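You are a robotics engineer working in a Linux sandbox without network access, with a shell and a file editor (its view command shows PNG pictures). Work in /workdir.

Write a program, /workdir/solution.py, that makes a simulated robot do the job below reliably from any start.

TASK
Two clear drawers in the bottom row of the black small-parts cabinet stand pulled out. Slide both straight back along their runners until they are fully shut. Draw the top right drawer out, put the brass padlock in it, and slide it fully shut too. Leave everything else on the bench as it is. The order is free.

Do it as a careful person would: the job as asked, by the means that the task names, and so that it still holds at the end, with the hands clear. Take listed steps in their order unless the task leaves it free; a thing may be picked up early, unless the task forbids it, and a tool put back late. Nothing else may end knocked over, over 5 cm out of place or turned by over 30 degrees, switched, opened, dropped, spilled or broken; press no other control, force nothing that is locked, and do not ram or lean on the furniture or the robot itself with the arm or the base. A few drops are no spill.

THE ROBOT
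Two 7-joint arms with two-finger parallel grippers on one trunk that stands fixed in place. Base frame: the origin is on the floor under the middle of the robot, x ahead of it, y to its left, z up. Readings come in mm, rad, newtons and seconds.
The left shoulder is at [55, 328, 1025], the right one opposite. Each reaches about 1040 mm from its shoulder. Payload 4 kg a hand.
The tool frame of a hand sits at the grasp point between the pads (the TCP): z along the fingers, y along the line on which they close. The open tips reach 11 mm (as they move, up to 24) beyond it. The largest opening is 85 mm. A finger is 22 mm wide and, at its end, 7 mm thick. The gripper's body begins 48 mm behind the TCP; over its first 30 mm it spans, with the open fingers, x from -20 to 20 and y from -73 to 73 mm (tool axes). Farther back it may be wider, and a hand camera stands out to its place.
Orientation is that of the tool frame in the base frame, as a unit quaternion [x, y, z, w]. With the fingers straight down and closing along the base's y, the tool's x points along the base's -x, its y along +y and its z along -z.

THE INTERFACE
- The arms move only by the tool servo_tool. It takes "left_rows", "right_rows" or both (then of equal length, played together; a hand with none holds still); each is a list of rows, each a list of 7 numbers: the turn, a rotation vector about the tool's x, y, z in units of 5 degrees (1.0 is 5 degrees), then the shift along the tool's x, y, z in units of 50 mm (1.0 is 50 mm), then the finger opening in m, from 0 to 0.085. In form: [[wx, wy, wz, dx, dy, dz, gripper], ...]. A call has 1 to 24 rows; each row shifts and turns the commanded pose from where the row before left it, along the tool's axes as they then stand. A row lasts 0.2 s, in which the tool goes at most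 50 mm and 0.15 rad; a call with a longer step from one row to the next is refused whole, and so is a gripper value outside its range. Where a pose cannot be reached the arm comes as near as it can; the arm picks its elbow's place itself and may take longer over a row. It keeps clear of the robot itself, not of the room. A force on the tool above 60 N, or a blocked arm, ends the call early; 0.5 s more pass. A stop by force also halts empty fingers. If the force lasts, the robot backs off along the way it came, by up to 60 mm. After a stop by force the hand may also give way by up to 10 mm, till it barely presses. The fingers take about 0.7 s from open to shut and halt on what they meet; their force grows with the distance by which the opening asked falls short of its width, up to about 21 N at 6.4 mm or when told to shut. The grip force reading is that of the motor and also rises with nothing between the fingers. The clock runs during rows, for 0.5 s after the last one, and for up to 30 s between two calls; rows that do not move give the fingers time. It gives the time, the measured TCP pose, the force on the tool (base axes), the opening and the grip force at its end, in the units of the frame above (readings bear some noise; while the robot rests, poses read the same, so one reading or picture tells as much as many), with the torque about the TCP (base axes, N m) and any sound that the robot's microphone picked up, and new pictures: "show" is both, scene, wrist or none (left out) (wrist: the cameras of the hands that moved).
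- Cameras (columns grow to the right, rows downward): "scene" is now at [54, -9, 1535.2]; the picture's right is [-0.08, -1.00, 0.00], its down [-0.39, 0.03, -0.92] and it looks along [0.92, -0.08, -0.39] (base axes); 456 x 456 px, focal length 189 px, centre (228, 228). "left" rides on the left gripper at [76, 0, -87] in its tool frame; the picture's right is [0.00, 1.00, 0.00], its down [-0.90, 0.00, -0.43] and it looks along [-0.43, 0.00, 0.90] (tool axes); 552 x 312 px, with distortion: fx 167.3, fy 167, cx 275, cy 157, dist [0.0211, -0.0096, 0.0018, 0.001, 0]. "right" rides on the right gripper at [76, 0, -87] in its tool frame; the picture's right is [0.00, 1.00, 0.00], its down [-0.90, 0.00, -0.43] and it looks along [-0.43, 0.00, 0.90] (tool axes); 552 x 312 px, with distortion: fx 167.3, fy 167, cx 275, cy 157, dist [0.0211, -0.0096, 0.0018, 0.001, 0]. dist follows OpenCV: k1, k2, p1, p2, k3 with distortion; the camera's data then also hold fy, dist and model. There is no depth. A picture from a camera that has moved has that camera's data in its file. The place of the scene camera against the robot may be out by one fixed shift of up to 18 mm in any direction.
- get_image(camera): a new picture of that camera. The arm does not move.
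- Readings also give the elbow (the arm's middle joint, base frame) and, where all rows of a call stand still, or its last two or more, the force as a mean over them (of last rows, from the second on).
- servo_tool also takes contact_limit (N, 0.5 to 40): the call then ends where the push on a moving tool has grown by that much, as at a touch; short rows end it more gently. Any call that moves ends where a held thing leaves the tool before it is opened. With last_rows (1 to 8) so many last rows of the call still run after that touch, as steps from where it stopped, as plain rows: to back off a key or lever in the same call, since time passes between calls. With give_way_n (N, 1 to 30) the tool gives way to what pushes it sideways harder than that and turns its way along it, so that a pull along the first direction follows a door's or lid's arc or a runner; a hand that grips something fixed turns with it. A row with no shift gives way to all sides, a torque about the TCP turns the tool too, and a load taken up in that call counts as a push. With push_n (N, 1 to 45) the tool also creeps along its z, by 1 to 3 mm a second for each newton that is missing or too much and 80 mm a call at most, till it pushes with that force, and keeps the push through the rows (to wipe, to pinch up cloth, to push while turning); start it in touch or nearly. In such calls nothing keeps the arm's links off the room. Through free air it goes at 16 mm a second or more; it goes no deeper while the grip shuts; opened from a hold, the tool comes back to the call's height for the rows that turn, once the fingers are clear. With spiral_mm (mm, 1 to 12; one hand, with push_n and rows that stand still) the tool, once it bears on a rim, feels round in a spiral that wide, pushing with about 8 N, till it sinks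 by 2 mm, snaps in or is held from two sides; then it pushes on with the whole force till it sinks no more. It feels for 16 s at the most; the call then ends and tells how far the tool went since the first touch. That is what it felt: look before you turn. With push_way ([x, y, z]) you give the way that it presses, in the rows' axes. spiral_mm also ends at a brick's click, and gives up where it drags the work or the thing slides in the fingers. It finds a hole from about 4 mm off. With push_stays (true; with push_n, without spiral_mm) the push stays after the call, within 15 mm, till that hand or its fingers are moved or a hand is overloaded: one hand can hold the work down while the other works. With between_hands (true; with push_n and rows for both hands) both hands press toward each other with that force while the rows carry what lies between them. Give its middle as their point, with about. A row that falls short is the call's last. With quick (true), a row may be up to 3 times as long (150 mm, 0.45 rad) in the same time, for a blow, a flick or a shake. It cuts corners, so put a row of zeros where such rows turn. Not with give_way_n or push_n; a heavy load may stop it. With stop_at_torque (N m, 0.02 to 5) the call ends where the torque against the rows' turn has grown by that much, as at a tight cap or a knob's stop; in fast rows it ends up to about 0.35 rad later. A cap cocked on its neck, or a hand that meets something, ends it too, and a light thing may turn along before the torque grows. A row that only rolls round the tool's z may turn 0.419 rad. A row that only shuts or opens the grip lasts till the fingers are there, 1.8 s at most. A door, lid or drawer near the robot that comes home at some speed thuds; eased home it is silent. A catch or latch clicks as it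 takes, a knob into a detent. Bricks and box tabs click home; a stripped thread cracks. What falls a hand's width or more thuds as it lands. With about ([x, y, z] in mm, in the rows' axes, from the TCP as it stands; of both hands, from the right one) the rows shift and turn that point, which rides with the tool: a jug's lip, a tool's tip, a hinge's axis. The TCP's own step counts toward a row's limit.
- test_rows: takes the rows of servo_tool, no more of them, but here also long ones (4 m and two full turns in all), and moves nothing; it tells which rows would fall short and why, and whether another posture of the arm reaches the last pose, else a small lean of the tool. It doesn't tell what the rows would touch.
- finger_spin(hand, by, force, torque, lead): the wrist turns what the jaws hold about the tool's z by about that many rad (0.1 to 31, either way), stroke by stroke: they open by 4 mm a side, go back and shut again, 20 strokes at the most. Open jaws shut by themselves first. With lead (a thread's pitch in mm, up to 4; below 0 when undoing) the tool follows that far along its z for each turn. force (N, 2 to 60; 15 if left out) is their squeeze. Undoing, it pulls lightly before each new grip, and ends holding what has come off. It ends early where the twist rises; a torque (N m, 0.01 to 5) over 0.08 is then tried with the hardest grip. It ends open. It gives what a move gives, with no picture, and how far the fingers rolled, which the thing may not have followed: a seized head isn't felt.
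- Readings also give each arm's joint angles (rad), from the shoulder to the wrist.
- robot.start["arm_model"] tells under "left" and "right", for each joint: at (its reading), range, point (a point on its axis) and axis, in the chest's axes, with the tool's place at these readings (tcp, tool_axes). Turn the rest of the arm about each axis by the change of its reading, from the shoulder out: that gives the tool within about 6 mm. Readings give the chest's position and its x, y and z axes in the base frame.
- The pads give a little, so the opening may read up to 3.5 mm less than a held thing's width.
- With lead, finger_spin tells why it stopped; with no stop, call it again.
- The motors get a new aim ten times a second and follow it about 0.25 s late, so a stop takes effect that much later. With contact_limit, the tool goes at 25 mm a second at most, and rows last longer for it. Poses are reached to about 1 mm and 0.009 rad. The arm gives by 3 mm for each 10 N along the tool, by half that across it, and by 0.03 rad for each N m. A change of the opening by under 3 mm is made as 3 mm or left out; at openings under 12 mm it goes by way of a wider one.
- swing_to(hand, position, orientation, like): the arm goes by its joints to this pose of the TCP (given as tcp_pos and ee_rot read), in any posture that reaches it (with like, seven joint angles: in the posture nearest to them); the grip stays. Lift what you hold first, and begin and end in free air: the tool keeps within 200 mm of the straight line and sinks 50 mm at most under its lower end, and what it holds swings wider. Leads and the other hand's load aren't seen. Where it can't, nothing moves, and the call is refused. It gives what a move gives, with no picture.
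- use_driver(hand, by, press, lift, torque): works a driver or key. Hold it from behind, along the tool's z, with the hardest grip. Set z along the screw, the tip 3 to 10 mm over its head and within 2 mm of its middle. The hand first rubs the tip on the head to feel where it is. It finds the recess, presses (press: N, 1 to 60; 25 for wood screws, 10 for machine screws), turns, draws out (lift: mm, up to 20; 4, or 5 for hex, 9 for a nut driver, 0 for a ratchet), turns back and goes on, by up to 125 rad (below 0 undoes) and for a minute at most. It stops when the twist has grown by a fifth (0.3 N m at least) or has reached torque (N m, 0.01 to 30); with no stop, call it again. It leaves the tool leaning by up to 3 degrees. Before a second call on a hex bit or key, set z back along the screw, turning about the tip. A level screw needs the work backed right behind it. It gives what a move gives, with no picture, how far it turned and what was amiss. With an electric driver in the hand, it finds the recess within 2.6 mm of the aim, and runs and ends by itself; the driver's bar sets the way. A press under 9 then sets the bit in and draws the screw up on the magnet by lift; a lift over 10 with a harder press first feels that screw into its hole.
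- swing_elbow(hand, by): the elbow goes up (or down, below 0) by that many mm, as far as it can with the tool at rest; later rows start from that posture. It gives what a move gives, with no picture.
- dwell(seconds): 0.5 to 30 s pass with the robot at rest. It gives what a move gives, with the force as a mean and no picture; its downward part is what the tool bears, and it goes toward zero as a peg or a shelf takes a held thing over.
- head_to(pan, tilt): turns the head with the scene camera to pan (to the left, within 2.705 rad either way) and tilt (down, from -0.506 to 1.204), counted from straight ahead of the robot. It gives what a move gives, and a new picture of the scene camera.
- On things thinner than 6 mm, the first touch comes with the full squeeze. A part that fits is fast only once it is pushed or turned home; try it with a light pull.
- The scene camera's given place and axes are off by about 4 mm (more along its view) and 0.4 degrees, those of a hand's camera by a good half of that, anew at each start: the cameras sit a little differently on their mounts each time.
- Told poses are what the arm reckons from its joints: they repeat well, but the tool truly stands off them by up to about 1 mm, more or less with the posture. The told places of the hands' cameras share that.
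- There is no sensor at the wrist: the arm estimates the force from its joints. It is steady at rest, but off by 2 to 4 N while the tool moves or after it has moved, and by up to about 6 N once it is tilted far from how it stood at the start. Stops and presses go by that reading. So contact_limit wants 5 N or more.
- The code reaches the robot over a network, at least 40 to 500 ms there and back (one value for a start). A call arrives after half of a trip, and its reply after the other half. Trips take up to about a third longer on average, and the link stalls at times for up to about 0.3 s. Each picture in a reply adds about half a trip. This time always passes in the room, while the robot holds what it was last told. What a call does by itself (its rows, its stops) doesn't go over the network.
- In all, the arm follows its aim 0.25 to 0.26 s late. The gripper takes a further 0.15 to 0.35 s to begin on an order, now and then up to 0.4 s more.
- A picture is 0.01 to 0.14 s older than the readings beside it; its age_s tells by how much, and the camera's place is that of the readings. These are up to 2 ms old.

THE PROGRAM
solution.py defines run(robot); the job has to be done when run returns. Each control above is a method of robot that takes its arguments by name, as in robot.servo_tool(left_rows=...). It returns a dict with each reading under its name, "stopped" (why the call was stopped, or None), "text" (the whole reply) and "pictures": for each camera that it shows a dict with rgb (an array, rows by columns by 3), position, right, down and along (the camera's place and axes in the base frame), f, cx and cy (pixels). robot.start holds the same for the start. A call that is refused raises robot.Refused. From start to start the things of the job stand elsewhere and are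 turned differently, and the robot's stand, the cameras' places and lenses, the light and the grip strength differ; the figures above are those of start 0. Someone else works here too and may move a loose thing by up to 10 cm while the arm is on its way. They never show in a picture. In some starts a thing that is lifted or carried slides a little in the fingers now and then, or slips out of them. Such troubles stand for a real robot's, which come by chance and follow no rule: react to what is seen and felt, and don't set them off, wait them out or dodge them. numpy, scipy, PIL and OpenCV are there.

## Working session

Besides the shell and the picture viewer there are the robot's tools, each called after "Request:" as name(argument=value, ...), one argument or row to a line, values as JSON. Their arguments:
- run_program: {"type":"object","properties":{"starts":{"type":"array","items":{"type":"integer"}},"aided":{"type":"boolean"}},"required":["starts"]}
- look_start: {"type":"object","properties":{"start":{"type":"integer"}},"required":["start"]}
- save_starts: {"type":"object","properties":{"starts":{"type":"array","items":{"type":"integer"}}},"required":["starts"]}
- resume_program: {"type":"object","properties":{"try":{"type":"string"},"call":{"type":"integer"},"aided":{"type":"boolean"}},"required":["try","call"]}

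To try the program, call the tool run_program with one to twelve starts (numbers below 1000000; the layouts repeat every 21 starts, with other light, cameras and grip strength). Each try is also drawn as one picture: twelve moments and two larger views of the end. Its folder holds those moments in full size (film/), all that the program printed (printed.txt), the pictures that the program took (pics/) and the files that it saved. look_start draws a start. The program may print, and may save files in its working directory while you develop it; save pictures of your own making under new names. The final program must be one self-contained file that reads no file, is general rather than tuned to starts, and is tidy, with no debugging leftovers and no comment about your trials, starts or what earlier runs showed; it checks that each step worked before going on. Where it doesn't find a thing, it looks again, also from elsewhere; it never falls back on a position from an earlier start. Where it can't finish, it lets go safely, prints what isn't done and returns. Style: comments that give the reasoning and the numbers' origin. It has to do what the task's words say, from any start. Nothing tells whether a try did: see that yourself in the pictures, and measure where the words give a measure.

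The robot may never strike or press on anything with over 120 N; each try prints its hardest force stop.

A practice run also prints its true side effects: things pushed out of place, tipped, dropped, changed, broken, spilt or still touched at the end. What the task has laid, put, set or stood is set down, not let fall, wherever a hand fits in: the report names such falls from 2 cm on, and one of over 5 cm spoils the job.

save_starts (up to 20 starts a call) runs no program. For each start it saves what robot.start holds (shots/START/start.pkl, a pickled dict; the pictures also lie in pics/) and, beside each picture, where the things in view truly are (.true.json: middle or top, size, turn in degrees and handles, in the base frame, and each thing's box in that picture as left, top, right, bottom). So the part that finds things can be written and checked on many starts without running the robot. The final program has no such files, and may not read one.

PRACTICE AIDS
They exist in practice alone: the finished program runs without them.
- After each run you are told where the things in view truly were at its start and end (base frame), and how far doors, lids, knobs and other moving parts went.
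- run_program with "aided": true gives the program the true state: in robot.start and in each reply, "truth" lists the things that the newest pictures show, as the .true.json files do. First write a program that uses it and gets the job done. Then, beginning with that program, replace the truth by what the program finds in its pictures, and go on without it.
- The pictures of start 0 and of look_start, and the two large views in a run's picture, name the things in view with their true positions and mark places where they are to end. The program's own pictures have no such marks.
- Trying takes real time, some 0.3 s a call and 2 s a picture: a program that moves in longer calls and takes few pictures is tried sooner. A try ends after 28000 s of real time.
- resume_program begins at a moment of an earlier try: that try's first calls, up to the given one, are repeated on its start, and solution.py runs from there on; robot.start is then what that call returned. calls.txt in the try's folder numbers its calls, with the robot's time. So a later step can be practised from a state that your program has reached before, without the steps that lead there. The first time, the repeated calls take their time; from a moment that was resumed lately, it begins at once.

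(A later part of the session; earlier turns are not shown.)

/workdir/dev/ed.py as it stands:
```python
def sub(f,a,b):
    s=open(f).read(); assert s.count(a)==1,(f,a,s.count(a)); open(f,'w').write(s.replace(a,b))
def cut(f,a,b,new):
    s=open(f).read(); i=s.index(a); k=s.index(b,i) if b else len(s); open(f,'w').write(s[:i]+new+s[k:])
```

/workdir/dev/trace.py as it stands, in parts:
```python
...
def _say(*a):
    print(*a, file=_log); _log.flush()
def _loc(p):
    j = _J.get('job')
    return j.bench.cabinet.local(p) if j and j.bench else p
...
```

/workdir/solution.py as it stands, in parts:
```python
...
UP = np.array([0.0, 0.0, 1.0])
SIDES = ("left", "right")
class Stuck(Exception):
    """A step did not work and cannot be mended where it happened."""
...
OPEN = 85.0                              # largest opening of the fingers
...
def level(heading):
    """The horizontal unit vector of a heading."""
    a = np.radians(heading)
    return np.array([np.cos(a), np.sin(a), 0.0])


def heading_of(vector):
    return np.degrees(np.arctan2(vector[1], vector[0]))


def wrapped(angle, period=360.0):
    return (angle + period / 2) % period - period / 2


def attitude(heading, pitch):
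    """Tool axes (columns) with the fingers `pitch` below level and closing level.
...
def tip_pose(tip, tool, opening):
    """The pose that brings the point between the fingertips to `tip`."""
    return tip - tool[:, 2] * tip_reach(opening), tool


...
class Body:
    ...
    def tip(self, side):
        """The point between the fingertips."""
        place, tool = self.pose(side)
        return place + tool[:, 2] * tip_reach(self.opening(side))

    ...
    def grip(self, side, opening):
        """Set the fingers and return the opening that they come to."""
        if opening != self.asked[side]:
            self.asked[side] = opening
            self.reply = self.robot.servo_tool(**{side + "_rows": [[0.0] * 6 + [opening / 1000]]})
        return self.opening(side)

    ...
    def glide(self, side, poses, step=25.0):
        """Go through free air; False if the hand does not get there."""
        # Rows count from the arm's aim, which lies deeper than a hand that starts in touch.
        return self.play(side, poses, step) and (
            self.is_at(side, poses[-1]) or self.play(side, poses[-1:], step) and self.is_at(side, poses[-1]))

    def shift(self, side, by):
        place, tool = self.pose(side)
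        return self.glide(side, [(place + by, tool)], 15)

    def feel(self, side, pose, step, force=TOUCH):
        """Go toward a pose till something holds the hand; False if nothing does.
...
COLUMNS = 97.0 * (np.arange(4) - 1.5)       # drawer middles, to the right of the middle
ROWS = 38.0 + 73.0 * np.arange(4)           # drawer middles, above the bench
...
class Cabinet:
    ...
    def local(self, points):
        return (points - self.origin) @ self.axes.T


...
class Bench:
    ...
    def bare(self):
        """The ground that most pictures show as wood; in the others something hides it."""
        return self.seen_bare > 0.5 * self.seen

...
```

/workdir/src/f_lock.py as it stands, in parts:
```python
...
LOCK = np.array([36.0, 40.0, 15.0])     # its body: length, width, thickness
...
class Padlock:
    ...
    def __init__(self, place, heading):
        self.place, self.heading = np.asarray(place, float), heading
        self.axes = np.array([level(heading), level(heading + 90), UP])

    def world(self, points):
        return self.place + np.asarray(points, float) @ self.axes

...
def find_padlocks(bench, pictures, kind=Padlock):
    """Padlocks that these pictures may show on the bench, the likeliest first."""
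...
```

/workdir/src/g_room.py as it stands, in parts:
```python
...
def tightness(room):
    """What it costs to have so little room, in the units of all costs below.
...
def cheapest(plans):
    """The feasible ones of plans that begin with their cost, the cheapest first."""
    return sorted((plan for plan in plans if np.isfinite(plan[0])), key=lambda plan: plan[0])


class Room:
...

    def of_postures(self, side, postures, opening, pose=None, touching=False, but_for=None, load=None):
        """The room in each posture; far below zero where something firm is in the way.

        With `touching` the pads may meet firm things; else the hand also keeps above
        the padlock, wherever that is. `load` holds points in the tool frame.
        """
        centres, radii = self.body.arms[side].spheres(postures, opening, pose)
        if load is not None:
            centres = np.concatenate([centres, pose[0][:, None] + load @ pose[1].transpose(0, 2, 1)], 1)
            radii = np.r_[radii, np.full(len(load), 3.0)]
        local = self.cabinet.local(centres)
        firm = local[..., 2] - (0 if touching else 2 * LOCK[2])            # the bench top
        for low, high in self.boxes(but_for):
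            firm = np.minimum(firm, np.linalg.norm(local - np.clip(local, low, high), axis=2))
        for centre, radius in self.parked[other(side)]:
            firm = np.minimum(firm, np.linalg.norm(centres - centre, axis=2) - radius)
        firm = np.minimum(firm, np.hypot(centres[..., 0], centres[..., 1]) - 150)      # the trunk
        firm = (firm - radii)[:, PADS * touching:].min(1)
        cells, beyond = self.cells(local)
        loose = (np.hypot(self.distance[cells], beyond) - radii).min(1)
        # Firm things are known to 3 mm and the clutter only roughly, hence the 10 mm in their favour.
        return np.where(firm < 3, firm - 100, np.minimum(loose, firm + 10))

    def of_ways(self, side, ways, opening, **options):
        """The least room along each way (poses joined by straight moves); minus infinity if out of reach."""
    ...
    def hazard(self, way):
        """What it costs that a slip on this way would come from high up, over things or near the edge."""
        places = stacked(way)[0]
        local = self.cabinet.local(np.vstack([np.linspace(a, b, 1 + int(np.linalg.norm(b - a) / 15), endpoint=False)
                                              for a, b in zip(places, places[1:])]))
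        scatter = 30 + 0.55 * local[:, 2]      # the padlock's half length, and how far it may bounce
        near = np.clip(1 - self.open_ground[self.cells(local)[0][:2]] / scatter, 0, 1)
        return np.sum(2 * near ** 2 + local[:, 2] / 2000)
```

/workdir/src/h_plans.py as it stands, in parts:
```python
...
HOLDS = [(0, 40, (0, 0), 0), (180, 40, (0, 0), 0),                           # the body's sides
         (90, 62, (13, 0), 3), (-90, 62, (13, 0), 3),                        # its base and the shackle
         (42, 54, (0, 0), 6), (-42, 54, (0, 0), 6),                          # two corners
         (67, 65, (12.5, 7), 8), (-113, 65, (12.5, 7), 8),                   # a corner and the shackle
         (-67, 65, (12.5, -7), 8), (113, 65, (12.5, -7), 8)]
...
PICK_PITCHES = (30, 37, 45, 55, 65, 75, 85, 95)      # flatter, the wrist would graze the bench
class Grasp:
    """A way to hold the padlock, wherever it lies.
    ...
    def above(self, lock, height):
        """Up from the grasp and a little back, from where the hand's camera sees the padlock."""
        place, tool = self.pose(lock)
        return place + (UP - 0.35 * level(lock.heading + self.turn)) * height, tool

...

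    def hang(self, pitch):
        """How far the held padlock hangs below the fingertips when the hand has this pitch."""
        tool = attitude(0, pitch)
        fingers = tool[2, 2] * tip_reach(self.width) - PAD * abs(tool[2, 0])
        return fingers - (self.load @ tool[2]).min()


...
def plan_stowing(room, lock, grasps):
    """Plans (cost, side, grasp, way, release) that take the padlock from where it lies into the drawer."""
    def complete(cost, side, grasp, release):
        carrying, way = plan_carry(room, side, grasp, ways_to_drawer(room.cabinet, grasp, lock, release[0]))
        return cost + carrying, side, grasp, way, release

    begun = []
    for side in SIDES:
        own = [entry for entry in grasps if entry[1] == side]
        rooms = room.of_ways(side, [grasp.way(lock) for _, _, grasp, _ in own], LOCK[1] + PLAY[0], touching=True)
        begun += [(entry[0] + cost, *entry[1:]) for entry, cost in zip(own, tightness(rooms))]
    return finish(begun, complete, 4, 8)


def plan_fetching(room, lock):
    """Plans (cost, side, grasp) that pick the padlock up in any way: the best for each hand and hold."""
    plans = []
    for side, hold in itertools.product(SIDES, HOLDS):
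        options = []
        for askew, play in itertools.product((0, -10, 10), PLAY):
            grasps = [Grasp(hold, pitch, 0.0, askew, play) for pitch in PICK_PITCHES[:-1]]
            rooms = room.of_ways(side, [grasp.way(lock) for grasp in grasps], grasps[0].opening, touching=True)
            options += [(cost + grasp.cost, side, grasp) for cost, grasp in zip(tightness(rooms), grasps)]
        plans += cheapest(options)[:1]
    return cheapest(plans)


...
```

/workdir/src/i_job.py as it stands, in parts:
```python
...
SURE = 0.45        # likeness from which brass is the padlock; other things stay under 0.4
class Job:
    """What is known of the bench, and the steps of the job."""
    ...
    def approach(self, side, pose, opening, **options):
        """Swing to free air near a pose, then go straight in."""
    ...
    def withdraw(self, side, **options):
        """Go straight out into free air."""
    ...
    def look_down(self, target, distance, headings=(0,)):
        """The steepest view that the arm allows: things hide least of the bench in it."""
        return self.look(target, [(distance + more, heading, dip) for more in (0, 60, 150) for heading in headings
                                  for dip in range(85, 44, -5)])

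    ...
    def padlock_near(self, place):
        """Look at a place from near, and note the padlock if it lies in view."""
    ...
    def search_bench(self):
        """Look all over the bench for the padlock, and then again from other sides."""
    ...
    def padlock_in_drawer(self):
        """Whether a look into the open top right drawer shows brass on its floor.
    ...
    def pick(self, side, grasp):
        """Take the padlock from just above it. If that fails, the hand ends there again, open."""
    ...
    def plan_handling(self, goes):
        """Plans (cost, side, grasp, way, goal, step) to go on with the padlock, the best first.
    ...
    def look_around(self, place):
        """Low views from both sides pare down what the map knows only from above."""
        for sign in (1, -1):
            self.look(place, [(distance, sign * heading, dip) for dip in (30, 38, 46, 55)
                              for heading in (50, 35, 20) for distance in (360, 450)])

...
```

```bash
cd /workdir && cat src/i_job.py; cat dev/stress.py
```

```text
# -------------------------------------------------------------------- the job

SURE = 0.45        # likeness from which brass is the padlock; other things stay under 0.4


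class Job:
    """What is known of the bench, and the steps of the job."""

    def __init__(self, robot):
        self.body = Body(robot)
        self.drawers = {}        # (column, row): how far it stands out
        self.locks = []          # where the padlock has been seen, the latest last
        self.overview = []       # pictures of the bench from above
        self.bench = self.room = None
        self.parked = set()      # the hands that are out of the way

    # ---- moving an empty hand

    def swing(self, side, pose):
        """Go by the joints from free air to a pose in free air."""
        for attempt, wanted in enumerate((FREE - 5, FREE - 10, 10)):
            route, room = self.room.route(side, pose, direct=attempt != 1)
            if room > wanted and all(self.body.swing(side, via) for via in route):
                return True
            # A wrist that straight moves have wound up unwinds in a wide arc: gain room for it.
            higher = self.room.stand_off(side, self.body.pose(side), self.body.opening(side), FREE + 45 * (attempt + 1))
            if higher:
                self.body.glide(side, [higher])
        return False

    def park(self, side):
        if side not in self.parked and not self.swing(side, PARKED[side]):
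            raise Stuck(f"the {side} arm finds no way back")
        self.parked.add(side)

    def travel(self, side, pose):
        """Swing one hand out to work, once the other has made way."""
        self.park(other(side))
        self.parked.discard(side)
        return self.swing(side, pose)

    def approach(self, side, pose, opening, **options):
        """Swing to free air near a pose, then go straight in."""
        stand_off = self.room.stand_off(side, pose, opening, **options)
        self.body.grip(side, min(opening, self.body.asked[side]))      # narrow before the swing, widen after it
        if stand_off is None or not self.travel(side, stand_off):
            return False
        self.body.grip(side, opening)
        if self.body.glide(side, [pose]):
            return True
        self.body.glide(side, [stand_off])
        return False

    def withdraw(self, side, **options):
        """Go straight out into free air."""
        place, tool = self.body.pose(side)
        stand_off = self.room.stand_off(side, (place, tool), self.body.opening(side), **options)
        if stand_off:
            self.body.glide(side, [stand_off])
        else:       # the map shows no way, so feel one: backward and up
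            self.body.play(side, [(place + 70 * UP - 70 * tool[:, 2], tool)], 10, contact_limit=TOUCH)

    # ---- looking

    def remap(self, *pictures):
        for picture in pictures:
            self.bench.add(picture)
        self.room = Room(self.body, self.bench, self.drawers, self.locks)

    def look(self, target, views):
        """A picture of a target from the first view (distance, heading, dip) that a hand gets to.

        Headings count from the line between that hand's shoulder and the target. The
        picture comes in a list, which is empty if no view can be had.
        """
        for side in sorted(SIDES, key=lambda side: np.linalg.norm(target - self.body.arms[side].shoulder)):
            line = heading_of(target - self.body.arms[side].shoulder)
            poses = [view_pose(target, distance, line + heading, dip) for distance, heading, dip in views]
            for index in np.flatnonzero(self.room.of_ways(side, [[pose] for pose in poses], OPEN) > FREE)[:3]:
                if self.travel(side, poses[index]):
                    self.body.grip(side, OPEN)
                    picture = self.body.picture(side)
                    self.remap(picture)
                    return [picture]
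        return []

    def look_down(self, target, distance, headings=(0,)):
        """The steepest view that the arm allows: things hide least of the bench in it."""
        return self.look(target, [(distance + more, heading, dip) for more in (0, 60, 150) for heading in headings
                                  for dip in range(85, 44, -5)])

    def look_at_face(self):
        """A near view of the drawers, as square to them as the arm allows."""
        cabinet = self.bench.cabinet
        middle = cabinet.world(0, 0, 170)
        shoulder = min((arm.shoulder for arm in self.body.arms.values()), key=lambda at: np.linalg.norm(at - middle))
        square = wrapped(cabinet.heading - heading_of(middle - shoulder))
        return self.look(middle, [(distance, part * square, dip) for distance, dip in
                                  ((300, 25), (280, 35), (250, 35), (250, 45), (380, 35)) for part in (0.7, 0.5, 0.3)])

    def map_bench(self, cabinet, hand_pictures, scene):
        # The head's camera is told up to 18 mm off, so its picture is laid on the cabinet.
        fitted, likeness = fit_cabinet(cabinet, [scene])
        scene.place += cabinet.origin - fitted.origin
        self.bench = Bench(cabinet)
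        self.remap(*hand_pictures, *([scene] if likeness > 0.3 else []))

    def find_cabinet(self):
        """Spot the cabinet from the lookouts, turning to the sides if need be, and measure it from near."""
        body = self.body
        for side in SIDES:
            views = [(Picture(body.robot.start["pictures"][side], ((), ())), body.pose(side))]
            if not body.swing(side, LOOKOUT[side]):
                raise Stuck(f"the {side} arm cannot rise")
            body.camera_shift[side] = camera_shift([*views, (body.picture(side), body.pose(side))])
        for turn in (0, 45, -45):
            if turn:
                body.reply = body.robot.head_to(pan=np.radians(turn), tilt=0.5)
                self.parked.clear()
                for side in SIDES:
                    body.swing(side, (LOOKOUT[side][0], attitude(turn, 30)))
            *pictures, scene = (body.picture(camera) for camera in (*SIDES, "scene"))
            cabinet, likeness = fit_cabinet(spot_cabinet([*pictures, scene]), [*pictures, scene])
            if likeness > 0.3:
                self.map_bench(cabinet, pictures, scene)
                near = self.look_at_face()
                cabinet, likeness = fit_cabinet(cabinet, near)
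                if likeness > 0.6:       # a near view of the face gives about 0.85
                    self.map_bench(cabinet, pictures + near, scene)
                    return
                for side in SIDES:
                    self.park(side)
        raise Stuck("the cabinet is not to be seen")

    def survey(self):
        """Map the bench from above, some 500 mm a picture, and see which drawers stand out."""
        cabinet = self.bench.cabinet
        for right in (-50, -300, -550):
            self.overview += self.look_down(cabinet.world(right, 220, 0), 400)
        for headings in ((30, 15), (-30, -15)):
            if len(self.bench.open_drawers()) != 2:
                self.look_down(cabinet.world(0, 100, 0), 300, headings)
        self.drawers.update(self.bench.open_drawers())

    def padlock_near(self, place):
        """Look at a place from near, and note the padlock if it lies in view."""
        pictures = self.look_down(place, 280)
        for lock, likeness in find_padlocks(self.bench, pictures)[:1]:
            if likeness > SURE:
                self.locks.append(lock)
                self.remap()
                return True
        return False

    def padlock_in(self, pictures):
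        found = find_padlocks(self.bench, pictures)
        return any(self.padlock_near(lock.place) for lock, likeness in found[:2] if likeness > 0.3)

    def search_bench(self):
        """Look all over the bench for the padlock, and then again from other sides."""
        for right, out, headings in [(right, 220, (0,)) for right in (-50, -300, -550)] + [
                (right, out, headings) for headings in ((35, 20), (-35, -20))
                for right, out in ((-700, 60), (-400, 60), (-400, 300), (-50, 150), (200, 250))]:
            if self.padlock_in(self.look_down(self.bench.cabinet.world(right, out, 0), 380, headings)):
                return
        raise Stuck("the padlock is not to be seen")

    def padlock_in_drawer(self):
        """Whether a look into the open top right drawer shows brass on its floor.

        The plastic's sheen hides the shape, so the area decides. Even on its edge the
        padlock shows 540 sq mm; seen through the drawer, on the bench, it shows less.
        """
        column, row = TOP_RIGHT
        right, out = np.meshgrid(np.arange(-42, 43), np.arange(-15, TRAVEL))
        floor = self.bench.cabinet.world(COLUMNS[column] + right, out, ROWS[row] + FLOOR + LOCK[2])
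        return any(picture.sample(picture.yellow, floor)[0].sum() > 480
                   for headings in ((0,), (30, 15), (-30, -15))
                   for picture in self.look_down(floor.mean((0, 1)), 250, headings))

    # ---- drawers

    def tip_out(self, side):
        return self.bench.cabinet.local(self.body.tip(side))[1]

    def shut(self, drawer):
        """Push a drawer in till it stops, and again more firmly to be sure that it is home."""
        body, outward = self.body, self.bench.cabinet.axes[1]
        for attempt in range(3):
            for _, side, start, end, away in plan_pushes(self.room, drawer)[attempt:][:4]:
                if self.approach(side, start, 0, but_for=drawer):
                    break
            else:
                raise Stuck("no hand can get at it")
            beyond = (end[0] - 18 * outward, end[1])
            body.play(side, [end, beyond], 10, contact_limit=TOUCH)
            met = body.feel(side, beyond, 3, 12)
            left_out = max(self.tip_out(side) - TAB[1], 0.0)
            self.drawers[drawer] = left_out
            body.glide(side, [(away[0] + left_out * outward, away[1])])
            self.withdraw(side, but_for=drawer)
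            # The face is known to 3 mm, and the tab meets a slanted fingertip up to 4 mm off its middle.
            if met and left_out < 7:
                del self.drawers[drawer]
                return
        raise Stuck("it does not go home")

    def draw_out(self, drawer):
        """Hold the tab by its ends and pull till the drawer meets its stop."""
        body, outward = self.body, self.bench.cabinet.axes[1]
        for attempt in range(3):
            for _, side, before, at_tab, drawn in plan_pulls(self.room, drawer)[attempt:]:
                if self.approach(side, before, OPEN, but_for=drawer):
                    break
            else:
                raise Stuck("no hand can get at the top right drawer")
            body.feel(side, at_tab, 10)
            body.grip(side, 0)
            held = self.holds(side, TAB[0])
            if held:
                start = self.tip_out(side) - self.drawers.get(drawer, 0.0)
                body.feel(side, drawn, 10)
                self.drawers[drawer] = min(self.tip_out(side) - start, TRAVEL)
                held = self.holds(side, TAB[0])
            body.grip(side, OPEN)
            body.shift(side, 40 * outward)
            self.withdraw(side, but_for=drawer)
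            if held and self.drawers[drawer] > TRAVEL - 8:
                return
        raise Stuck("the top right drawer does not come out")

    # ---- the padlock

    def holds(self, side, width):
        # The pads give by up to 3.5 mm.
        return not self.body.has_lost_load() and abs(self.body.opening(side) + 1 - width) < 4.5

    def pick(self, side, grasp):
        """Take the padlock from just above it. If that fails, the hand ends there again, open."""
        body, seen = self.body, self.locks[-1]
        # Someone may have moved it since it was seen, so look once more.
        picture = body.picture(side)
        compare_with_wood(picture, self.bench.cabinet)
        lock, likeness = fit_padlock(seen.place, [picture])
        if likeness < SURE or np.linalg.norm(lock.corners() - seen.corners(), axis=1).max() > 12:
            return False
        self.locks[-1] = lock
        place, tool = grasp.pose(lock)
        # The bench's height is known to 5 mm only, so the open fingers feel for it. They
        # then rise by as much as their tips come forward in closing, and 2 mm more.
        rise = 2 + (tip_reach(grasp.width) - tip_reach(grasp.opening)) * -tool[2, 2]
        body.glide(side, [grasp.above(lock, 30)], 15)
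        body.play(side, [grasp.above(lock, 12), (place + 5 * UP, tool)], 4, contact_limit=TOUCH)
        met = body.feel(side, (place - (rise + 14) * UP, tool), 3)
        if met and body.pose(side)[0][2] + rise - place[2] < 7:      # any higher, a finger stands on something
            body.shift(side, rise * UP)
            body.grip(side, 0)
            if self.holds(side, grasp.width):
                return True
        body.grip(side, grasp.opening)
        body.glide(side, [grasp.above(lock, 20), grasp.above(lock, 90)], 15)
        return False

    def is_loaded(self, side):
        return not self.body.has_lost_load() and self.body.opening(side) > LOCK[2] - 5

    def carry(self, side, grasp, way):
        """Take the padlock along a way. If the arm cannot follow it, the padlock is put back."""
        body = self.body
        start = body.pose(side)
        if body.glide(side, way[:1], 10) and body.glide(side, way[1:], 20) and self.is_loaded(side):
            return True
        if self.is_loaded(side):
            steps = fine_steps(way, 20.0, 5.0)
            reached = np.argmin(np.linalg.norm(stacked(steps)[0] - body.pose(side)[0], axis=1))
            body.glide(side, steps[reached::-1], 20)
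            self.set_down(side, grasp, start)
        return False

    def set_down(self, side, grasp, pose):
        """Lower the padlock from 25 mm over a pose till it touches, let go and rise."""
        body, above = self.body, self.body.pose(side)
        body.play(side, [(pose[0] + 8 * UP, pose[1])], 4, contact_limit=TOUCH)
        if self.is_loaded(side):
            body.feel(side, (pose[0] - 18 * UP, pose[1]), 3)
        body.grip(side, grasp.opening)
        body.glide(side, [above], 10)

    def lay_aside(self, side, grasp, way, rest):
        """Lay the padlock where a better hold can be had."""
        carried = self.carry(side, grasp, way)
        if carried:
            self.set_down(side, grasp, grasp.held.pose(rest))
        return carried

    def lay_in_drawer(self, side, grasp, way, release):
        """Lower the padlock into the drawer till it or the hand touches, and let go."""
        body, (over, low, lower) = self.body, release
        carried = self.carry(side, grasp, way)
        if carried:
            body.play(side, [(low[0] + 25 * UP, low[1])], 10, contact_limit=TOUCH)
            if self.is_loaded(side):
                body.feel(side, (lower[0] - 8 * UP, lower[1]), 3)
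            body.grip(side, LOCK[1] + 10)      # no wider: the fingers have 84 mm between the walls
            body.glide(side, [over], 10)
        return carried

    def plan_handling(self, goes):
        """Plans (cost, side, grasp, way, goal, step) to go on with the padlock, the best first.

        Laying it aside first costs 10, and more with each go, so that this comes to an end.
        """
        room, lock = self.room, self.locks[-1]
        grasps, extra = stowing_grasps(room), 10 + 5 * goes
        stowing = [(*plan, self.lay_in_drawer) for plan in plan_stowing(room, lock, grasps)]
        sure = sum(plan[0] < extra + 10 for plan in stowing)      # no way by a rest can beat these
        yield from stowing[:sure]
        yield from cheapest(stowing[sure:] + [(cost + extra, *plan, self.lay_aside)
                                              for cost, *plan in plan_moving(room, lock, grasps)])

    def look_around(self, place):
        """Low views from both sides pare down what the map knows only from above."""
        for sign in (1, -1):
            self.look(place, [(distance, sign * heading, dip) for dip in (30, 38, 46, 55)
                              for heading in (50, 35, 20) for distance in (360, 450)])

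    def stow(self):
        """Handle the padlock, and look where it is after each go, till it lies in the open drawer."""
        cabinet, failures = self.bench.cabinet, 0
        for goes in range(10):
            before = self.locks[-1]
            fetches = plan_fetching(self.room, before)
            if not fetches or fetches[0][0] > 8:
                self.look_around(before.place)
            untried = itertools.islice(self.plan_handling(goes), failures, None)
            for _, side, grasp, way, goal, lay in itertools.chain(untried, self.plan_handling(goes)):
                if self.approach(side, grasp.above(before, 90), grasp.opening):
                    break
            else:
                raise Stuck("no hand can get at the padlock")
            if self.pick(side, grasp):
                lay(side, grasp, way, goal)
            right, out, up = cabinet.local(self.body.tip(side))
            self.withdraw(side)
            if up > ROWS[3] and abs(right - COLUMNS[3]) < 100 and self.padlock_in_drawer():
                return
            if not self.padlock_near(cabinet.world(right, out, 0)):
                self.search_bench()
            # Where it still lies as it did, the next best plan gets its turn.
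            failures = failures + 1 if np.linalg.norm(self.locks[-1].place - before.place) < 6 else 0
        raise Stuck("the padlock does not stay in the fingers")


def run(robot):
    """Do the job step by step. A step lets go of what it took hold of, also when it fails."""
    job = Job(robot)

    def attempt(what, *steps):
        try:
            for step in steps:
                step()
        except Stuck as trouble:
            print(f"Not done - {what}: {trouble}")
            return False
        return True

    if not attempt("the whole job", job.find_cabinet, job.survey):
        return
    if len(job.drawers) < 2:
        print(f"Not done - shutting two bottom drawers: {len(job.drawers)} seen to stand out")
    # These come first: shut, they are out of the way, and a padlock that slips cannot land in them.
    for drawer in sorted(job.drawers, reverse=True):
        attempt(f"shutting drawer {drawer[0] + 1} of the bottom row", lambda: job.shut(drawer))
    attempt("putting the padlock in the top right drawer",
            lambda: job.padlock_in(job.overview) or job.search_bench(), lambda: job.draw_out(TOP_RIGHT), job.stow)
    if TOP_RIGHT in job.drawers:
        attempt("shutting the top right drawer", lambda: job.shut(TOP_RIGHT))
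    for side in SIDES:
        attempt(f"clearing the {side} hand", lambda: job.park(side))


# ======== practice only: drop the padlock at random points to exercise the recovery
_carry2 = Job.carry
_drops = [0]
_rng = np.random.default_rng()
def _c2(self, side, grasp, way):
    if _drops[0] >= 7 or len(way) < 6: return _carry2(self, side, grasp, way)
    _drops[0] += 1
    steps = fine_steps(way, 20.0, 5.0)
    k = _rng.integers(len(steps) // 3, len(steps) - 1)
    if self.body.glide(side, way[:1], 10) and self.body.glide(side, steps[1:k + 1], 20):
        self.body.grip(side, grasp.opening)
    _say(f"!DROP{_loc(self.body.tip(side)).round()}".replace('.', '').replace('  ', ' '))
    return False
Job.carry = _c2
```

```bash
cd /workdir && cat dev/trace.py dev/brief.py dev/replay.py dev/ed.py; ls runs | tail -20
```

```text
# ======== development tracing (not part of the final program)
import time as _time, pickle as _pickle, traceback as _tb
np.set_printoptions(precision=1, suppress=True, linewidth=170)
_J = {}
_log = open('trace.txt', 'w')
def _say(*a):
    print(*a, file=_log); _log.flush()
def _loc(p):
    j = _J.get('job')
    return j.bench.cabinet.local(p) if j and j.bench else p
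def _hp(R):
    j = _J.get('job'); h = j.bench.cabinet.heading if j and j.bench else 0
    return f"h{wrapped(heading_of(R[:,1])+90-h):.0f}p{np.degrees(np.arctan2(-R[2,2],R[2,0])):.0f}"
def _fmt(a):
    if isinstance(a, Grasp): return f"G(turn{a.turn:.0f},p{a.pitch},o{a.opening:.0f})"
    if isinstance(a, Padlock): return f"{'L' if type(a) is Padlock else 'UL'}({_loc(a.place)[:2]},{a.heading:.0f})"
    if isinstance(a, Cabinet): return f"K({a.origin},{a.heading:.1f})"
    if isinstance(a, Picture): return "pic"
    if isinstance(a, tuple) and len(a) == 2 and isinstance(a[1], np.ndarray) and a[1].shape == (3, 3): return f"{_loc(a[0])}{_hp(a[1])}"
    if isinstance(a, (list, tuple)): return "[" + ",".join(map(_fmt, a[:7])) + "]"
    if isinstance(a, (float, np.floating)): return f"{a:.2f}"
    return str(a)[:40]
_depth = [0]
def _wrap(cls, name, args=True):
    f = getattr(cls, name)
    def g(self, *a, **k):
        if cls is Job: _J['job'] = self
        _say(" " * _depth[0] + name, *(map(_fmt, a) if args else ()), f"t={self.body.reply['time']}")
        _depth[0] += 1
        try: r = f(self, *a, **k)
        finally: _depth[0] -= 1
        if r is not None: _say(" " * _depth[0] + "->", name, _fmt(r))
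        return r
    g.__name__ = name; setattr(cls, name, g)
for _n in ('find_cabinet', 'search_bench', 'shut', 'draw_out', 'pick', 'set_down', 'lay_aside', 'lay_in_drawer', 'stow', 'padlock_in_drawer'):
    if hasattr(Job, _n): _wrap(Job, _n)
def _wrapb(name):
    f = getattr(Body, name)
    def g(self, side, *a, **k):
        before = self.reply
        r = f(self, side, *a, **k)
        rep = self.reply
        if rep is before and name == 'grip': return r
        heard = [l for l in rep['text'].split('\n') if 'heard' in l]
        if name == 'grip' or (name == 'play' and (rep['stopped'] or heard or k)) or (name in ('glide', 'swing') and not r and not (name == 'glide' and rep['stopped'])):
            _say(" " * _depth[0] + f". {name} {side[0]} {_fmt(r)} tip{_loc(self.tip(side))}{_hp(self.pose(side)[1])} w{self.opening(side)} F{np.array(rep[side+'_contact_force'])} {(rep['stopped'] or '')[18:62]} {heard or ''} t={rep['time']}" + ("" if r or name in ('grip', 'play') else " WANTED " + _fmt(a[0]) + (rep['text'][:300] if rep is not before else 'REFUSED')))
        return r
    setattr(Body, name, g)
for _n in ('play', 'glide', 'swing', 'grip'): _wrapb(_n)
def _wrapf(name):
    f = globals()[name]
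    def g(*a, **k):
        r = f(*a, **k); _say(" " * _depth[0] + "*", name, _fmt(r)); return r
    globals()[name] = g
for _n in ('fit_cabinet', 'find_padlocks'): _wrapf(_n)
_fitp = fit_padlock
def fit_padlock(*a):
    r = _fitp(*a)
    if _tb.extract_stack(limit=2)[0].name == 'pick': _say(" " * _depth[0] + "* glance", _fmt(r))
    return r
_route = Room.route
def _r(self, side, pose, direct):
    r = _route(self, side, pose, direct)
    if r[1] < FREE: _say(" " * _depth[0] + f"! route {side[0]} {len(r[0])} room {r[1]:.0f} from {_fmt(self.body.pose(side))} to {_fmt(pose)}")
    return r
Room.route = _r
_ph = Job.plan_handling
def _p(self, goes):
    t = _time.process_time()
    for p in _ph(self, goes):
        _say(" " * _depth[0] + f"!plan({p[0]:.0f}{p[-1].__name__[4]};{_time.process_time()-t:.0f}s)")
        yield p
Job.plan_handling = _p
_la = Job.look_around
def _l(self, place):
    a = plan_fetching(self.room, self.locks[-1]); _la(self, place); b = plan_fetching(self.room, self.locks[-1])
    _say(" " * _depth[0] + f"!around({a[0][0] if a else 999:.0f}>{b[0][0] if b else 999:.0f})")
Job.look_around = _l
_carry = Job.carry
def _c(self, side, grasp, way):
    _say(" " * _depth[0] + f"!rooms({self.room.of_ways(side, [grasp.way(self.locks[-1])], grasp.opening, touching=True)[0]:.0f},{self.room.of_ways(side, [way], grasp.width, touching=True, load=grasp.load)[0]:.0f},hz{self.room.hazard(way):.0f})")
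    return _carry(self, side, grasp, way)
Job.carry = _c
_shots = []
_picture = Body.picture
def _pic(self, camera):
    p = _picture(self, camera); p.camera = camera
    _shots.append(dict(rgb=p.rgb.astype(np.uint8), clear=np.packbits(p.clear), **{k: getattr(p, k) for k in ('place', 'axes', 'focal', 'middle', 'lens', 'camera')})); return p
Body.picture = _pic
_run = run
def run(robot):
    try: _run(robot)
    except Exception as e: _say('EXC', repr(e), [(f.name, f.lineno) for f in _tb.extract_tb(e.__traceback__)]); print('EXC', repr(e))
    j = _J['job']
    keep = ('place', 'axes', 'focal', 'middle', 'lens', 'camera')
    _pickle.dump(dict(start={k: v for k, v in robot.start.items() if k != 'pictures'}, shift=j.body.camera_shift, reply={k: v for k, v in j.body.reply.items() if k != 'pictures'}, drawers=j.drawers, filled=np.packbits(j.bench.filled), seen=j.bench.seen, seen_bare=j.bench.seen_bare,
        cab=(j.bench.cabinet.origin, j.bench.cabinet.heading), locks=[(l.place, l.heading) for l in j.locks],
        pics=_shots), open('state.pkl', 'wb'))
    _say('end t', j.body.reply['time'], 'cpu', round(_time.process_time()), 'MB', __import__('resource').getrusage(0).ru_maxrss // 1000)
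import sys,glob,re
for d in sorted(sum((glob.glob(f'/workdir/runs/{a}*') for a in sys.argv[1:]),[])):
    L=open(d+'/trace.txt').read().split('\n'); out=[]
    for i,l in enumerate(L):
        s=l.strip()
        if s.startswith('* fit_cab') and L[i+1].strip().startswith('* fit_cab') and not L[i+2].strip().startswith('* fit_cab'): out.append('cab'+re.search(r'K\(\[.* (\S+)\s*\],(\S+)\),(\S+)\]',s).expand(r'(z\1,\2,\3)'))
        elif s.startswith('pick '): out.append('pick '+s.split()[1][0]+s.split()[2][1:].replace('turn',''))
        elif s.startswith('-> pick False'): out.append('MISS')
        elif s.startswith('lay_aside'): out.append('rest'+re.sub(r'[ .]+',' ',re.search(r'L(\(.*\))',s).group(1)))
        elif s.startswith('lay_in_drawer'): out.append('drawer')
        elif s.startswith('* find_padlocks'):
            m=re.findall(r'L\(\[\s*(\S+)\s+(\S+)\s*\],(\S+?)\),(\S+?)\]',s); out.append('see('+(f'{float(m[0][0]):.0f},{float(m[0][1]):.0f},{m[0][2]}:{m[0][3]}' if m else '')+')')
        elif s.startswith('shut') : out.append('shut'+s.split()[1])
        elif s.startswith('draw_out'): out.append('pull')
        elif 'left the tool' in s or 'held thing' in s: out.append('SLIP'+re.search(r'tip(\[.*?\])',s).group(1))
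        elif 'WANTED' in s: out.append('SHORT:'+s[:110])
        elif s.startswith('EXC'): out.append(s[:200])
        elif s.startswith('-> padlock_in_drawer'): out.append('IN' if 'True' in s else 'NOT-IN')
        elif s.startswith('search_bench'): out.append('SEARCH')
        elif s.startswith('* glance'): out.append('gl'+s[-5:-1])
        elif s.startswith('!'): out.append(s)
        elif s.startswith('.') and ('hand):' in s) and 'force on the tool ch' not in s and 'force on the to' not in s: out.append('STOP:'+s)
        if 'heard' in s:
            h=re.search(r"heard: ([^']*)",s).group(1); out.append('<'+h.replace('click','c')+'>')
    t=' '.join(out).replace('shut[1,0] <c> shut[0,0] <c>','SS'); t=re.sub(r'( see\([^)]*:0\.[0-3].\)| see\(\)){2,}',' see..',t)
    print(d.split('/')[-1],t[:3000])
import glob,pickle,time,sys
SRC=''.join(open(f).read() for f in sorted(glob.glob('/workdir/src/*.py')))
exec(compile(SRC,'SRC','exec'))
np.set_printoptions(precision=1,suppress=True,linewidth=170)
def grid(ims,cols,path='view/m.png',scale=1):
    ims=[np.clip(i,0,255).astype(np.uint8) for i in ims]; ims=[np.dstack([i]*3) if i.ndim==2 else i for i in ims]
    h=max(i.shape[0] for i in ims);w=max(i.shape[1] for i in ims)
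    W=np.zeros((h*((len(ims)+cols-1)//cols),w*cols,3),np.uint8)
    for k,i in enumerate(ims): W[k//cols*h:k//cols*h+i.shape[0],k%cols*w:k%cols*w+i.shape[1]]=i
    if scale!=1: W=cv2.resize(W,None,fx=scale,fy=scale,interpolation=cv2.INTER_CUBIC if scale>1 else cv2.INTER_AREA)
    cv2.imwrite('/workdir/'+path,W[:,:,::-1])
def folder(s): return sorted(glob.glob(f'/workdir/runs/*_start{s}'))[-1] if isinstance(s,int) or s.isdigit() else '/workdir/runs/'+s
def picture_of(d):
    p=Picture(dict(rgb=d['rgb'],position=d['place'],right=d['axes'][0],down=d['axes'][1],along=d['axes'][2],f=d['focal'][0],fy=d['focal'][1],cx=d['middle'][0],cy=d['middle'][1],dist=d['lens']),((),()))
    p.clear=np.unpackbits(d['clear'])[:p.shade.size].reshape(p.shade.shape).astype(bool); p.camera=d['camera']; return p
def load(s):
    S=pickle.load(open(folder(s)+'/state.pkl','rb'))
    class R: start=S['start']
    j=Job(R()); j.bench=Bench(Cabinet(*S['cab'])); j.locks=[Padlock(*l) for l in S['locks']]
    if 'reply' in S:
        j.body.reply=S['reply']; j.drawers=S['drawers']
        j.bench.filled=np.unpackbits(S['filled'])[:j.bench.filled.size].reshape(j.bench.SHAPE).astype(bool); j.bench.seen=S['seen']; j.bench.seen_bare=S['seen_bare']
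        j.remap()
    j.S=S; j.pics=lambda:[picture_of(d) for d in S['pics']]
    return j
def hp(R,K): return f"h{wrapped(heading_of(R[:,1])+90-K.heading):.0f}p{np.degrees(np.arctan2(-R[2,2],R[2,0])):.0f}"
def height_map(j,scale=3):
    t=j.room.things; H=(t*np.arange(t.shape[2])).max(2)*5
    im=cv2.applyColorMap(np.clip(H*1.2,0,255).astype(np.uint8),cv2.COLORMAP_JET)[:,:,::-1].copy(); im[H==0]=(np.where(j.bench.bare(),200,90)*j.bench.outline())[H==0][:,None]
    im=cv2.resize(im.transpose(1,0,2),None,fx=scale,fy=scale,interpolation=cv2.INTER_NEAREST)
    for l in j.locks:
        c=(j.bench.cabinet.local(l.corners())-j.bench.LOW)[:,:2]/5*scale+scale/2
        cv2.polylines(im,[c[[0,2,6,8,4]].astype(np.int32)],True,(255,0,255),1)
    return im
def sub(f,a,b):
    s=open(f).read(); assert s.count(a)==1,(f,a,s.count(a)); open(f,'w').write(s.replace(a,b))
def cut(f,a,b,new):
    s=open(f).read(); i=s.index(a); k=s.index(b,i) if b else len(s); open(f,'w').write(s[:i]+new+s[k:])
019_start106
019_start107
019_start108
019_start110
019_start111
019_start112
020_start109
020_start113
020_start114
020_start115
020_start116
020_start117
020_start118
020_start119
020_start120
020_start124
021_start131
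021_start135
021_start138
021_start139
```

```bash
cd /workdir/src && cat > /tmp/e1.py <<'EOF'
exec(open('/workdir/dev/ed.py').read())
sub('f_lock.py','''        self.axes = np.array([level(heading), level(heading + 90), UP])

    def world(self, points):''','''        self.axes = np.array([level(heading), level(heading + 90), UP])
        self.failed = []        # the holds that have come to nothing where it lies

    def world(self, points):''')
sub('g_room.py','''    def of_postures(self''','''    def ground_at(self, places):
        """How far places on the bench are from its edge and from all that stands on it."""
        return self.open_ground[self.cells(self.cabinet.local(places))[0][:2]]

    def of_postures(self''')
sub('g_room.py','''        local = self.cabinet.local(np.vstack([np.linspace(a, b, 1 + int(np.linalg.norm(b - a) / 15), endpoint=False)
                                              for a, b in zip(places, places[1:])]))
        scatter = 30 + 0.55 * local[:, 2]      # the padlock's half length, and how far it may bounce
        near = np.clip(1 - self.open_ground[self.cells(local)[0][:2]] / scatter, 0, 1)
        return np.sum(2 * near ** 2 + local[:, 2] / 2000)''','''        places = np.vstack([np.linspace(a, b, 1 + int(np.linalg.norm(b - a) / 15), endpoint=False)
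                            for a, b in zip(places, places[1:])])
        heights = places[:, 2] - self.cabinet.origin[2]
        scatter = 30 + 0.55 * heights      # the padlock's half length, and how far it may bounce
        near = np.clip(1 - self.ground_at(places) / scatter, 0, 1)
        return np.sum(2 * near ** 2 + heights / 2000)''')
sub('h_plans.py','''    def hang(self, pitch):''','''    def doubt(self, lock):
        """What it costs that pads have failed at these spots: something that the map misses may lie there."""
        return 25 * sum(abs(wrapped(self.turn - grasp.turn, 180)) < 15 for grasp in lock.failed)

    def hang(self, pitch):''')
sub('h_plans.py','''        begun += [(entry[0] + cost, *entry[1:]) for entry, cost in zip(own, tightness(rooms))]''','''        begun += [(cost + tight + grasp.doubt(lock), side, grasp, release)
                  for (cost, _, grasp, release), tight in zip(own, tightness(rooms))]''')
sub('h_plans.py','''            options += [(cost + grasp.cost, side, grasp) for cost, grasp in zip(tightness(rooms), grasps)]''','''            options += [(grasp.cost + tight + grasp.doubt(lock), side, grasp)
                        for grasp, tight in zip(grasps, tightness(rooms))]''')
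open('h_plans.py','a').write('''

def plan_tipping(room, lock):
    """Plans (cost, side, over, before, beyond) to push an upright padlock over with shut fingertips.

    They meet a broad face at two thirds of its height, so that it tips before it slides.
    """
    ways, costs = [], []
    for sign, turn, pitch in itertools.product((1, -1), range(-90, 91, 30), PICK_PITCHES):
        tool = attitude(lock.heading + 90 * sign + turn, pitch)
        ways.append([tip_pose(lock.world((0, sign * across, up)), tool, 0) for across, up in ((-40, 90), (-40, 26), (22, 26))])
        costs.append(0.05 * abs(turn) - 0.1 * min(room.ground_at(lock.world((0, sign * 40, 0))), 60))      # room to fall
    return cheapest((cost, side, *way) for side in SIDES for way, cost in zip(
        ways, costs + tightness(room.of_ways(side, ways, 0, touching=True))))
''')
sub('i_job.py','''    def padlock_in(self, pictures):''','''    def upright_near(self, place):
        """The same for a padlock on its edge, from two sides. It can only stand where the bench was bare."""
        pictures = self.look_down(place, 280, (30, 15)) + self.look_down(place, 280, (-30, -15))
        for lock, likeness in find_padlocks(self.bench, pictures, Upright):
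            if likeness > SURE / 2 and self.room.ground_at(lock.place) > LOCK[2]:
                self.locks.append(lock)
                return True
        return False

    def padlock_in(self, pictures):''')
cut('i_job.py','''    def stow(self):''','''

def run(robot):''','''    def handle(self, lock, goes):
        """Pick the padlock up by the best plan that a hand gets to, and lay it down; gives that hand."""
        fetches = plan_fetching(self.room, lock)
        if not fetches or fetches[0][0] > 8:
            self.look_around(lock.place)
        for _, side, grasp, way, goal, lay in self.plan_handling(goes):
            if self.approach(side, grasp.above(lock, 90), grasp.opening):
                if self.pick(side, grasp):
                    lay(side, grasp, way, goal)
                lock.failed.append(grasp)      # this counts only if the padlock still lies there
                return side
        raise Stuck("no hand can get at the padlock")

    def tip_over(self, lock):
        """Push an upright padlock over; gives the hand that did."""
        for _, side, over, before, beyond in plan_tipping(self.room, lock)[:6]:
            if self.approach(side, over, 0):
                if not self.body.feel(side, before, 10):
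                    self.body.feel(side, beyond, 4)
                self.body.shift(side, 60 * UP)
                return side
        raise Stuck("no hand can get at the padlock")

    def stow(self):
        """Handle the padlock, and look where it is after each go, till it lies in the open drawer."""
        cabinet = self.bench.cabinet
        for goes in range(12):
            lock = self.locks[-1]
            side = self.tip_over(lock) if isinstance(lock, Upright) else self.handle(lock, goes)
            right, out, up = cabinet.local(self.body.tip(side))
            self.withdraw(side)
            if up > ROWS[3] and abs(right - COLUMNS[3]) < 100 and self.padlock_in_drawer():
                return
            below = cabinet.world(right, out, 0)
            if not (self.padlock_near(below) or self.upright_near(below)):
                self.search_bench()
            if np.linalg.norm(self.locks[-1].place - lock.place) < 6:
                self.locks[-1].failed = lock.failed
        raise Stuck("the padlock does not stay in the fingers")
''')
EOF
python /tmp/e1.py && cd .. && cat > dev/stand.py <<'EOF'


# ======== practice only: stand the padlock on its edge first, to exercise the tipping
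_handle = Job.handle
_stood = [0]
_rng = np.random.default_rng()
def _h(self, lock, goes):
    if _stood[0] >= 3: return _handle(self, lock, goes)
    room, body = self.room, self.body
    opts = []
    for side in SIDES:
        gs = [Grasp(h, p, -4.0) for h in HOLDS[1:4] for p in (30, 37)]
        rs = room.of_ways(side, [g.way(lock) for g in gs], gs[0].opening, touching=True)
        opts += [(side, g) for g, r in zip(gs, rs) if r > 5]
    cells = np.argwhere(room.open_ground[::6, ::6] > 75) * 6
    _rng.shuffle(opts)
    for side, g in opts:
        ways = []
        for c in cells[_rng.permutation(len(cells))[:60]]:
            for h in range(-90, 91, 30):
                tool = attitude(h, g.pitch + 88)
                at = self.bench.ground[tuple(c)]
                ways.append([g.above(lock, 25), g.above(lock, 120), tip_pose(at + 120 * UP, tool, g.width), tip_pose(at + 50 * UP, tool, g.width), tip_pose(at + 10 * UP, tool, g.width)])
        rs = room.of_ways(side, ways, g.width, touching=True)
        good = np.flatnonzero(rs > 8)
        if len(good) and self.approach(side, g.above(lock, 90), g.opening):
            w = ways[_rng.choice(good)]
            if self.pick(side, g):
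                if body.glide(side, w[:4], 20):
                    body.feel(side, w[4], 3)
                    body.grip(side, OPEN); body.shift(side, 70 * UP)
                    _stood[0] += 1
                    _say(f"!STOOD{_loc(self.body.tip(side)).round()}h{wrapped(heading_of(w[4][1][:,1])):.0f}turn{g.turn}".replace('.', '').replace('  ', ' '))
                else: body.grip(side, OPEN)
            return side
    _say('!nostand')
    return _handle(self, lock, goes)
Job.handle = _h
EOF
python - <<'EOF'
exec(open('/workdir/dev/ed.py').read())
sub('/workdir/dev/trace.py',"'stow', 'padlock_in_drawer')","'stow', 'padlock_in_drawer', 'tip_over', 'upright_near')")
sub('/workdir/dev/brief.py',"        elif s.startswith('shut') :","        elif s.startswith('tip_over'): out.append('TIP'+re.sub(r'[ .]+',' ',re.search(r'L(\\(.*\\))',s).group(1)))\n        elif s.startswith('upright_near'): out.append('up?')\n        elif s.startswith('shut') :")
EOF
./mk.sh && cat dev/stand.py >> solution.py; for d in runs/019* runs/020*; do echo $d $(python dev/brief.py $(basename $d) | grep -o 'pick [lr]([^)]*)' | head -2); done
```

```text
1616 solution.py
runs/019_start100 pick l(180,p45,o62) pick l(170,p45,o67)
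runs/019_start101 pick l(0,p45,o62) pick r(0,p30,o62)
runs/019_start102 pick l(0,p65,o62) pick l(-10,p65,o67)
runs/019_start103 pick l(103,p30,o85)
runs/019_start104 pick l(0,p65,o62) pick l(0,p65,o62)
runs/019_start105 pick l(90,p55,o84) pick l(180,p95,o62)
runs/019_start106 pick l(180,p55,o62) pick l(180,p55,o62)
runs/019_start107 pick r(90,p45,o73) pick r(0,p30,o62)
runs/019_start108 pick l(90,p45,o84) pick l(180,p95,o62)
runs/019_start110 pick r(180,p75,o62) pick r(180,p65,o62)
runs/019_start111 pick l(0,p55,o62) pick r(0,p30,o62)
runs/019_start112 pick l(180,p55,o62) pick r(180,p85,o62)
runs/020_start109 pick l(0,p30,o62)
runs/020_start113 pick l(190,p37,o56) pick l(180,p95,o62)
runs/020_start114 pick l(180,p30,o62)
runs/020_start115 pick l(80,p55,o85) pick l(90,p37,o84)
runs/020_start116 pick l(0,p55,o62) pick l(0,p37,o62)
runs/020_start117 pick l(180,p55,o62)
runs/020_start118 pick l(180,p55,o62) pick l(0,p95,o62)
runs/020_start119 pick l(170,p45,o67) pick r(180,p30,o62)
runs/020_start120 pick l(52,p37,o70) pick l(90,p45,o84)
runs/020_start124 pick l(100,p37,o85) pick l(180,p85,o62)
```

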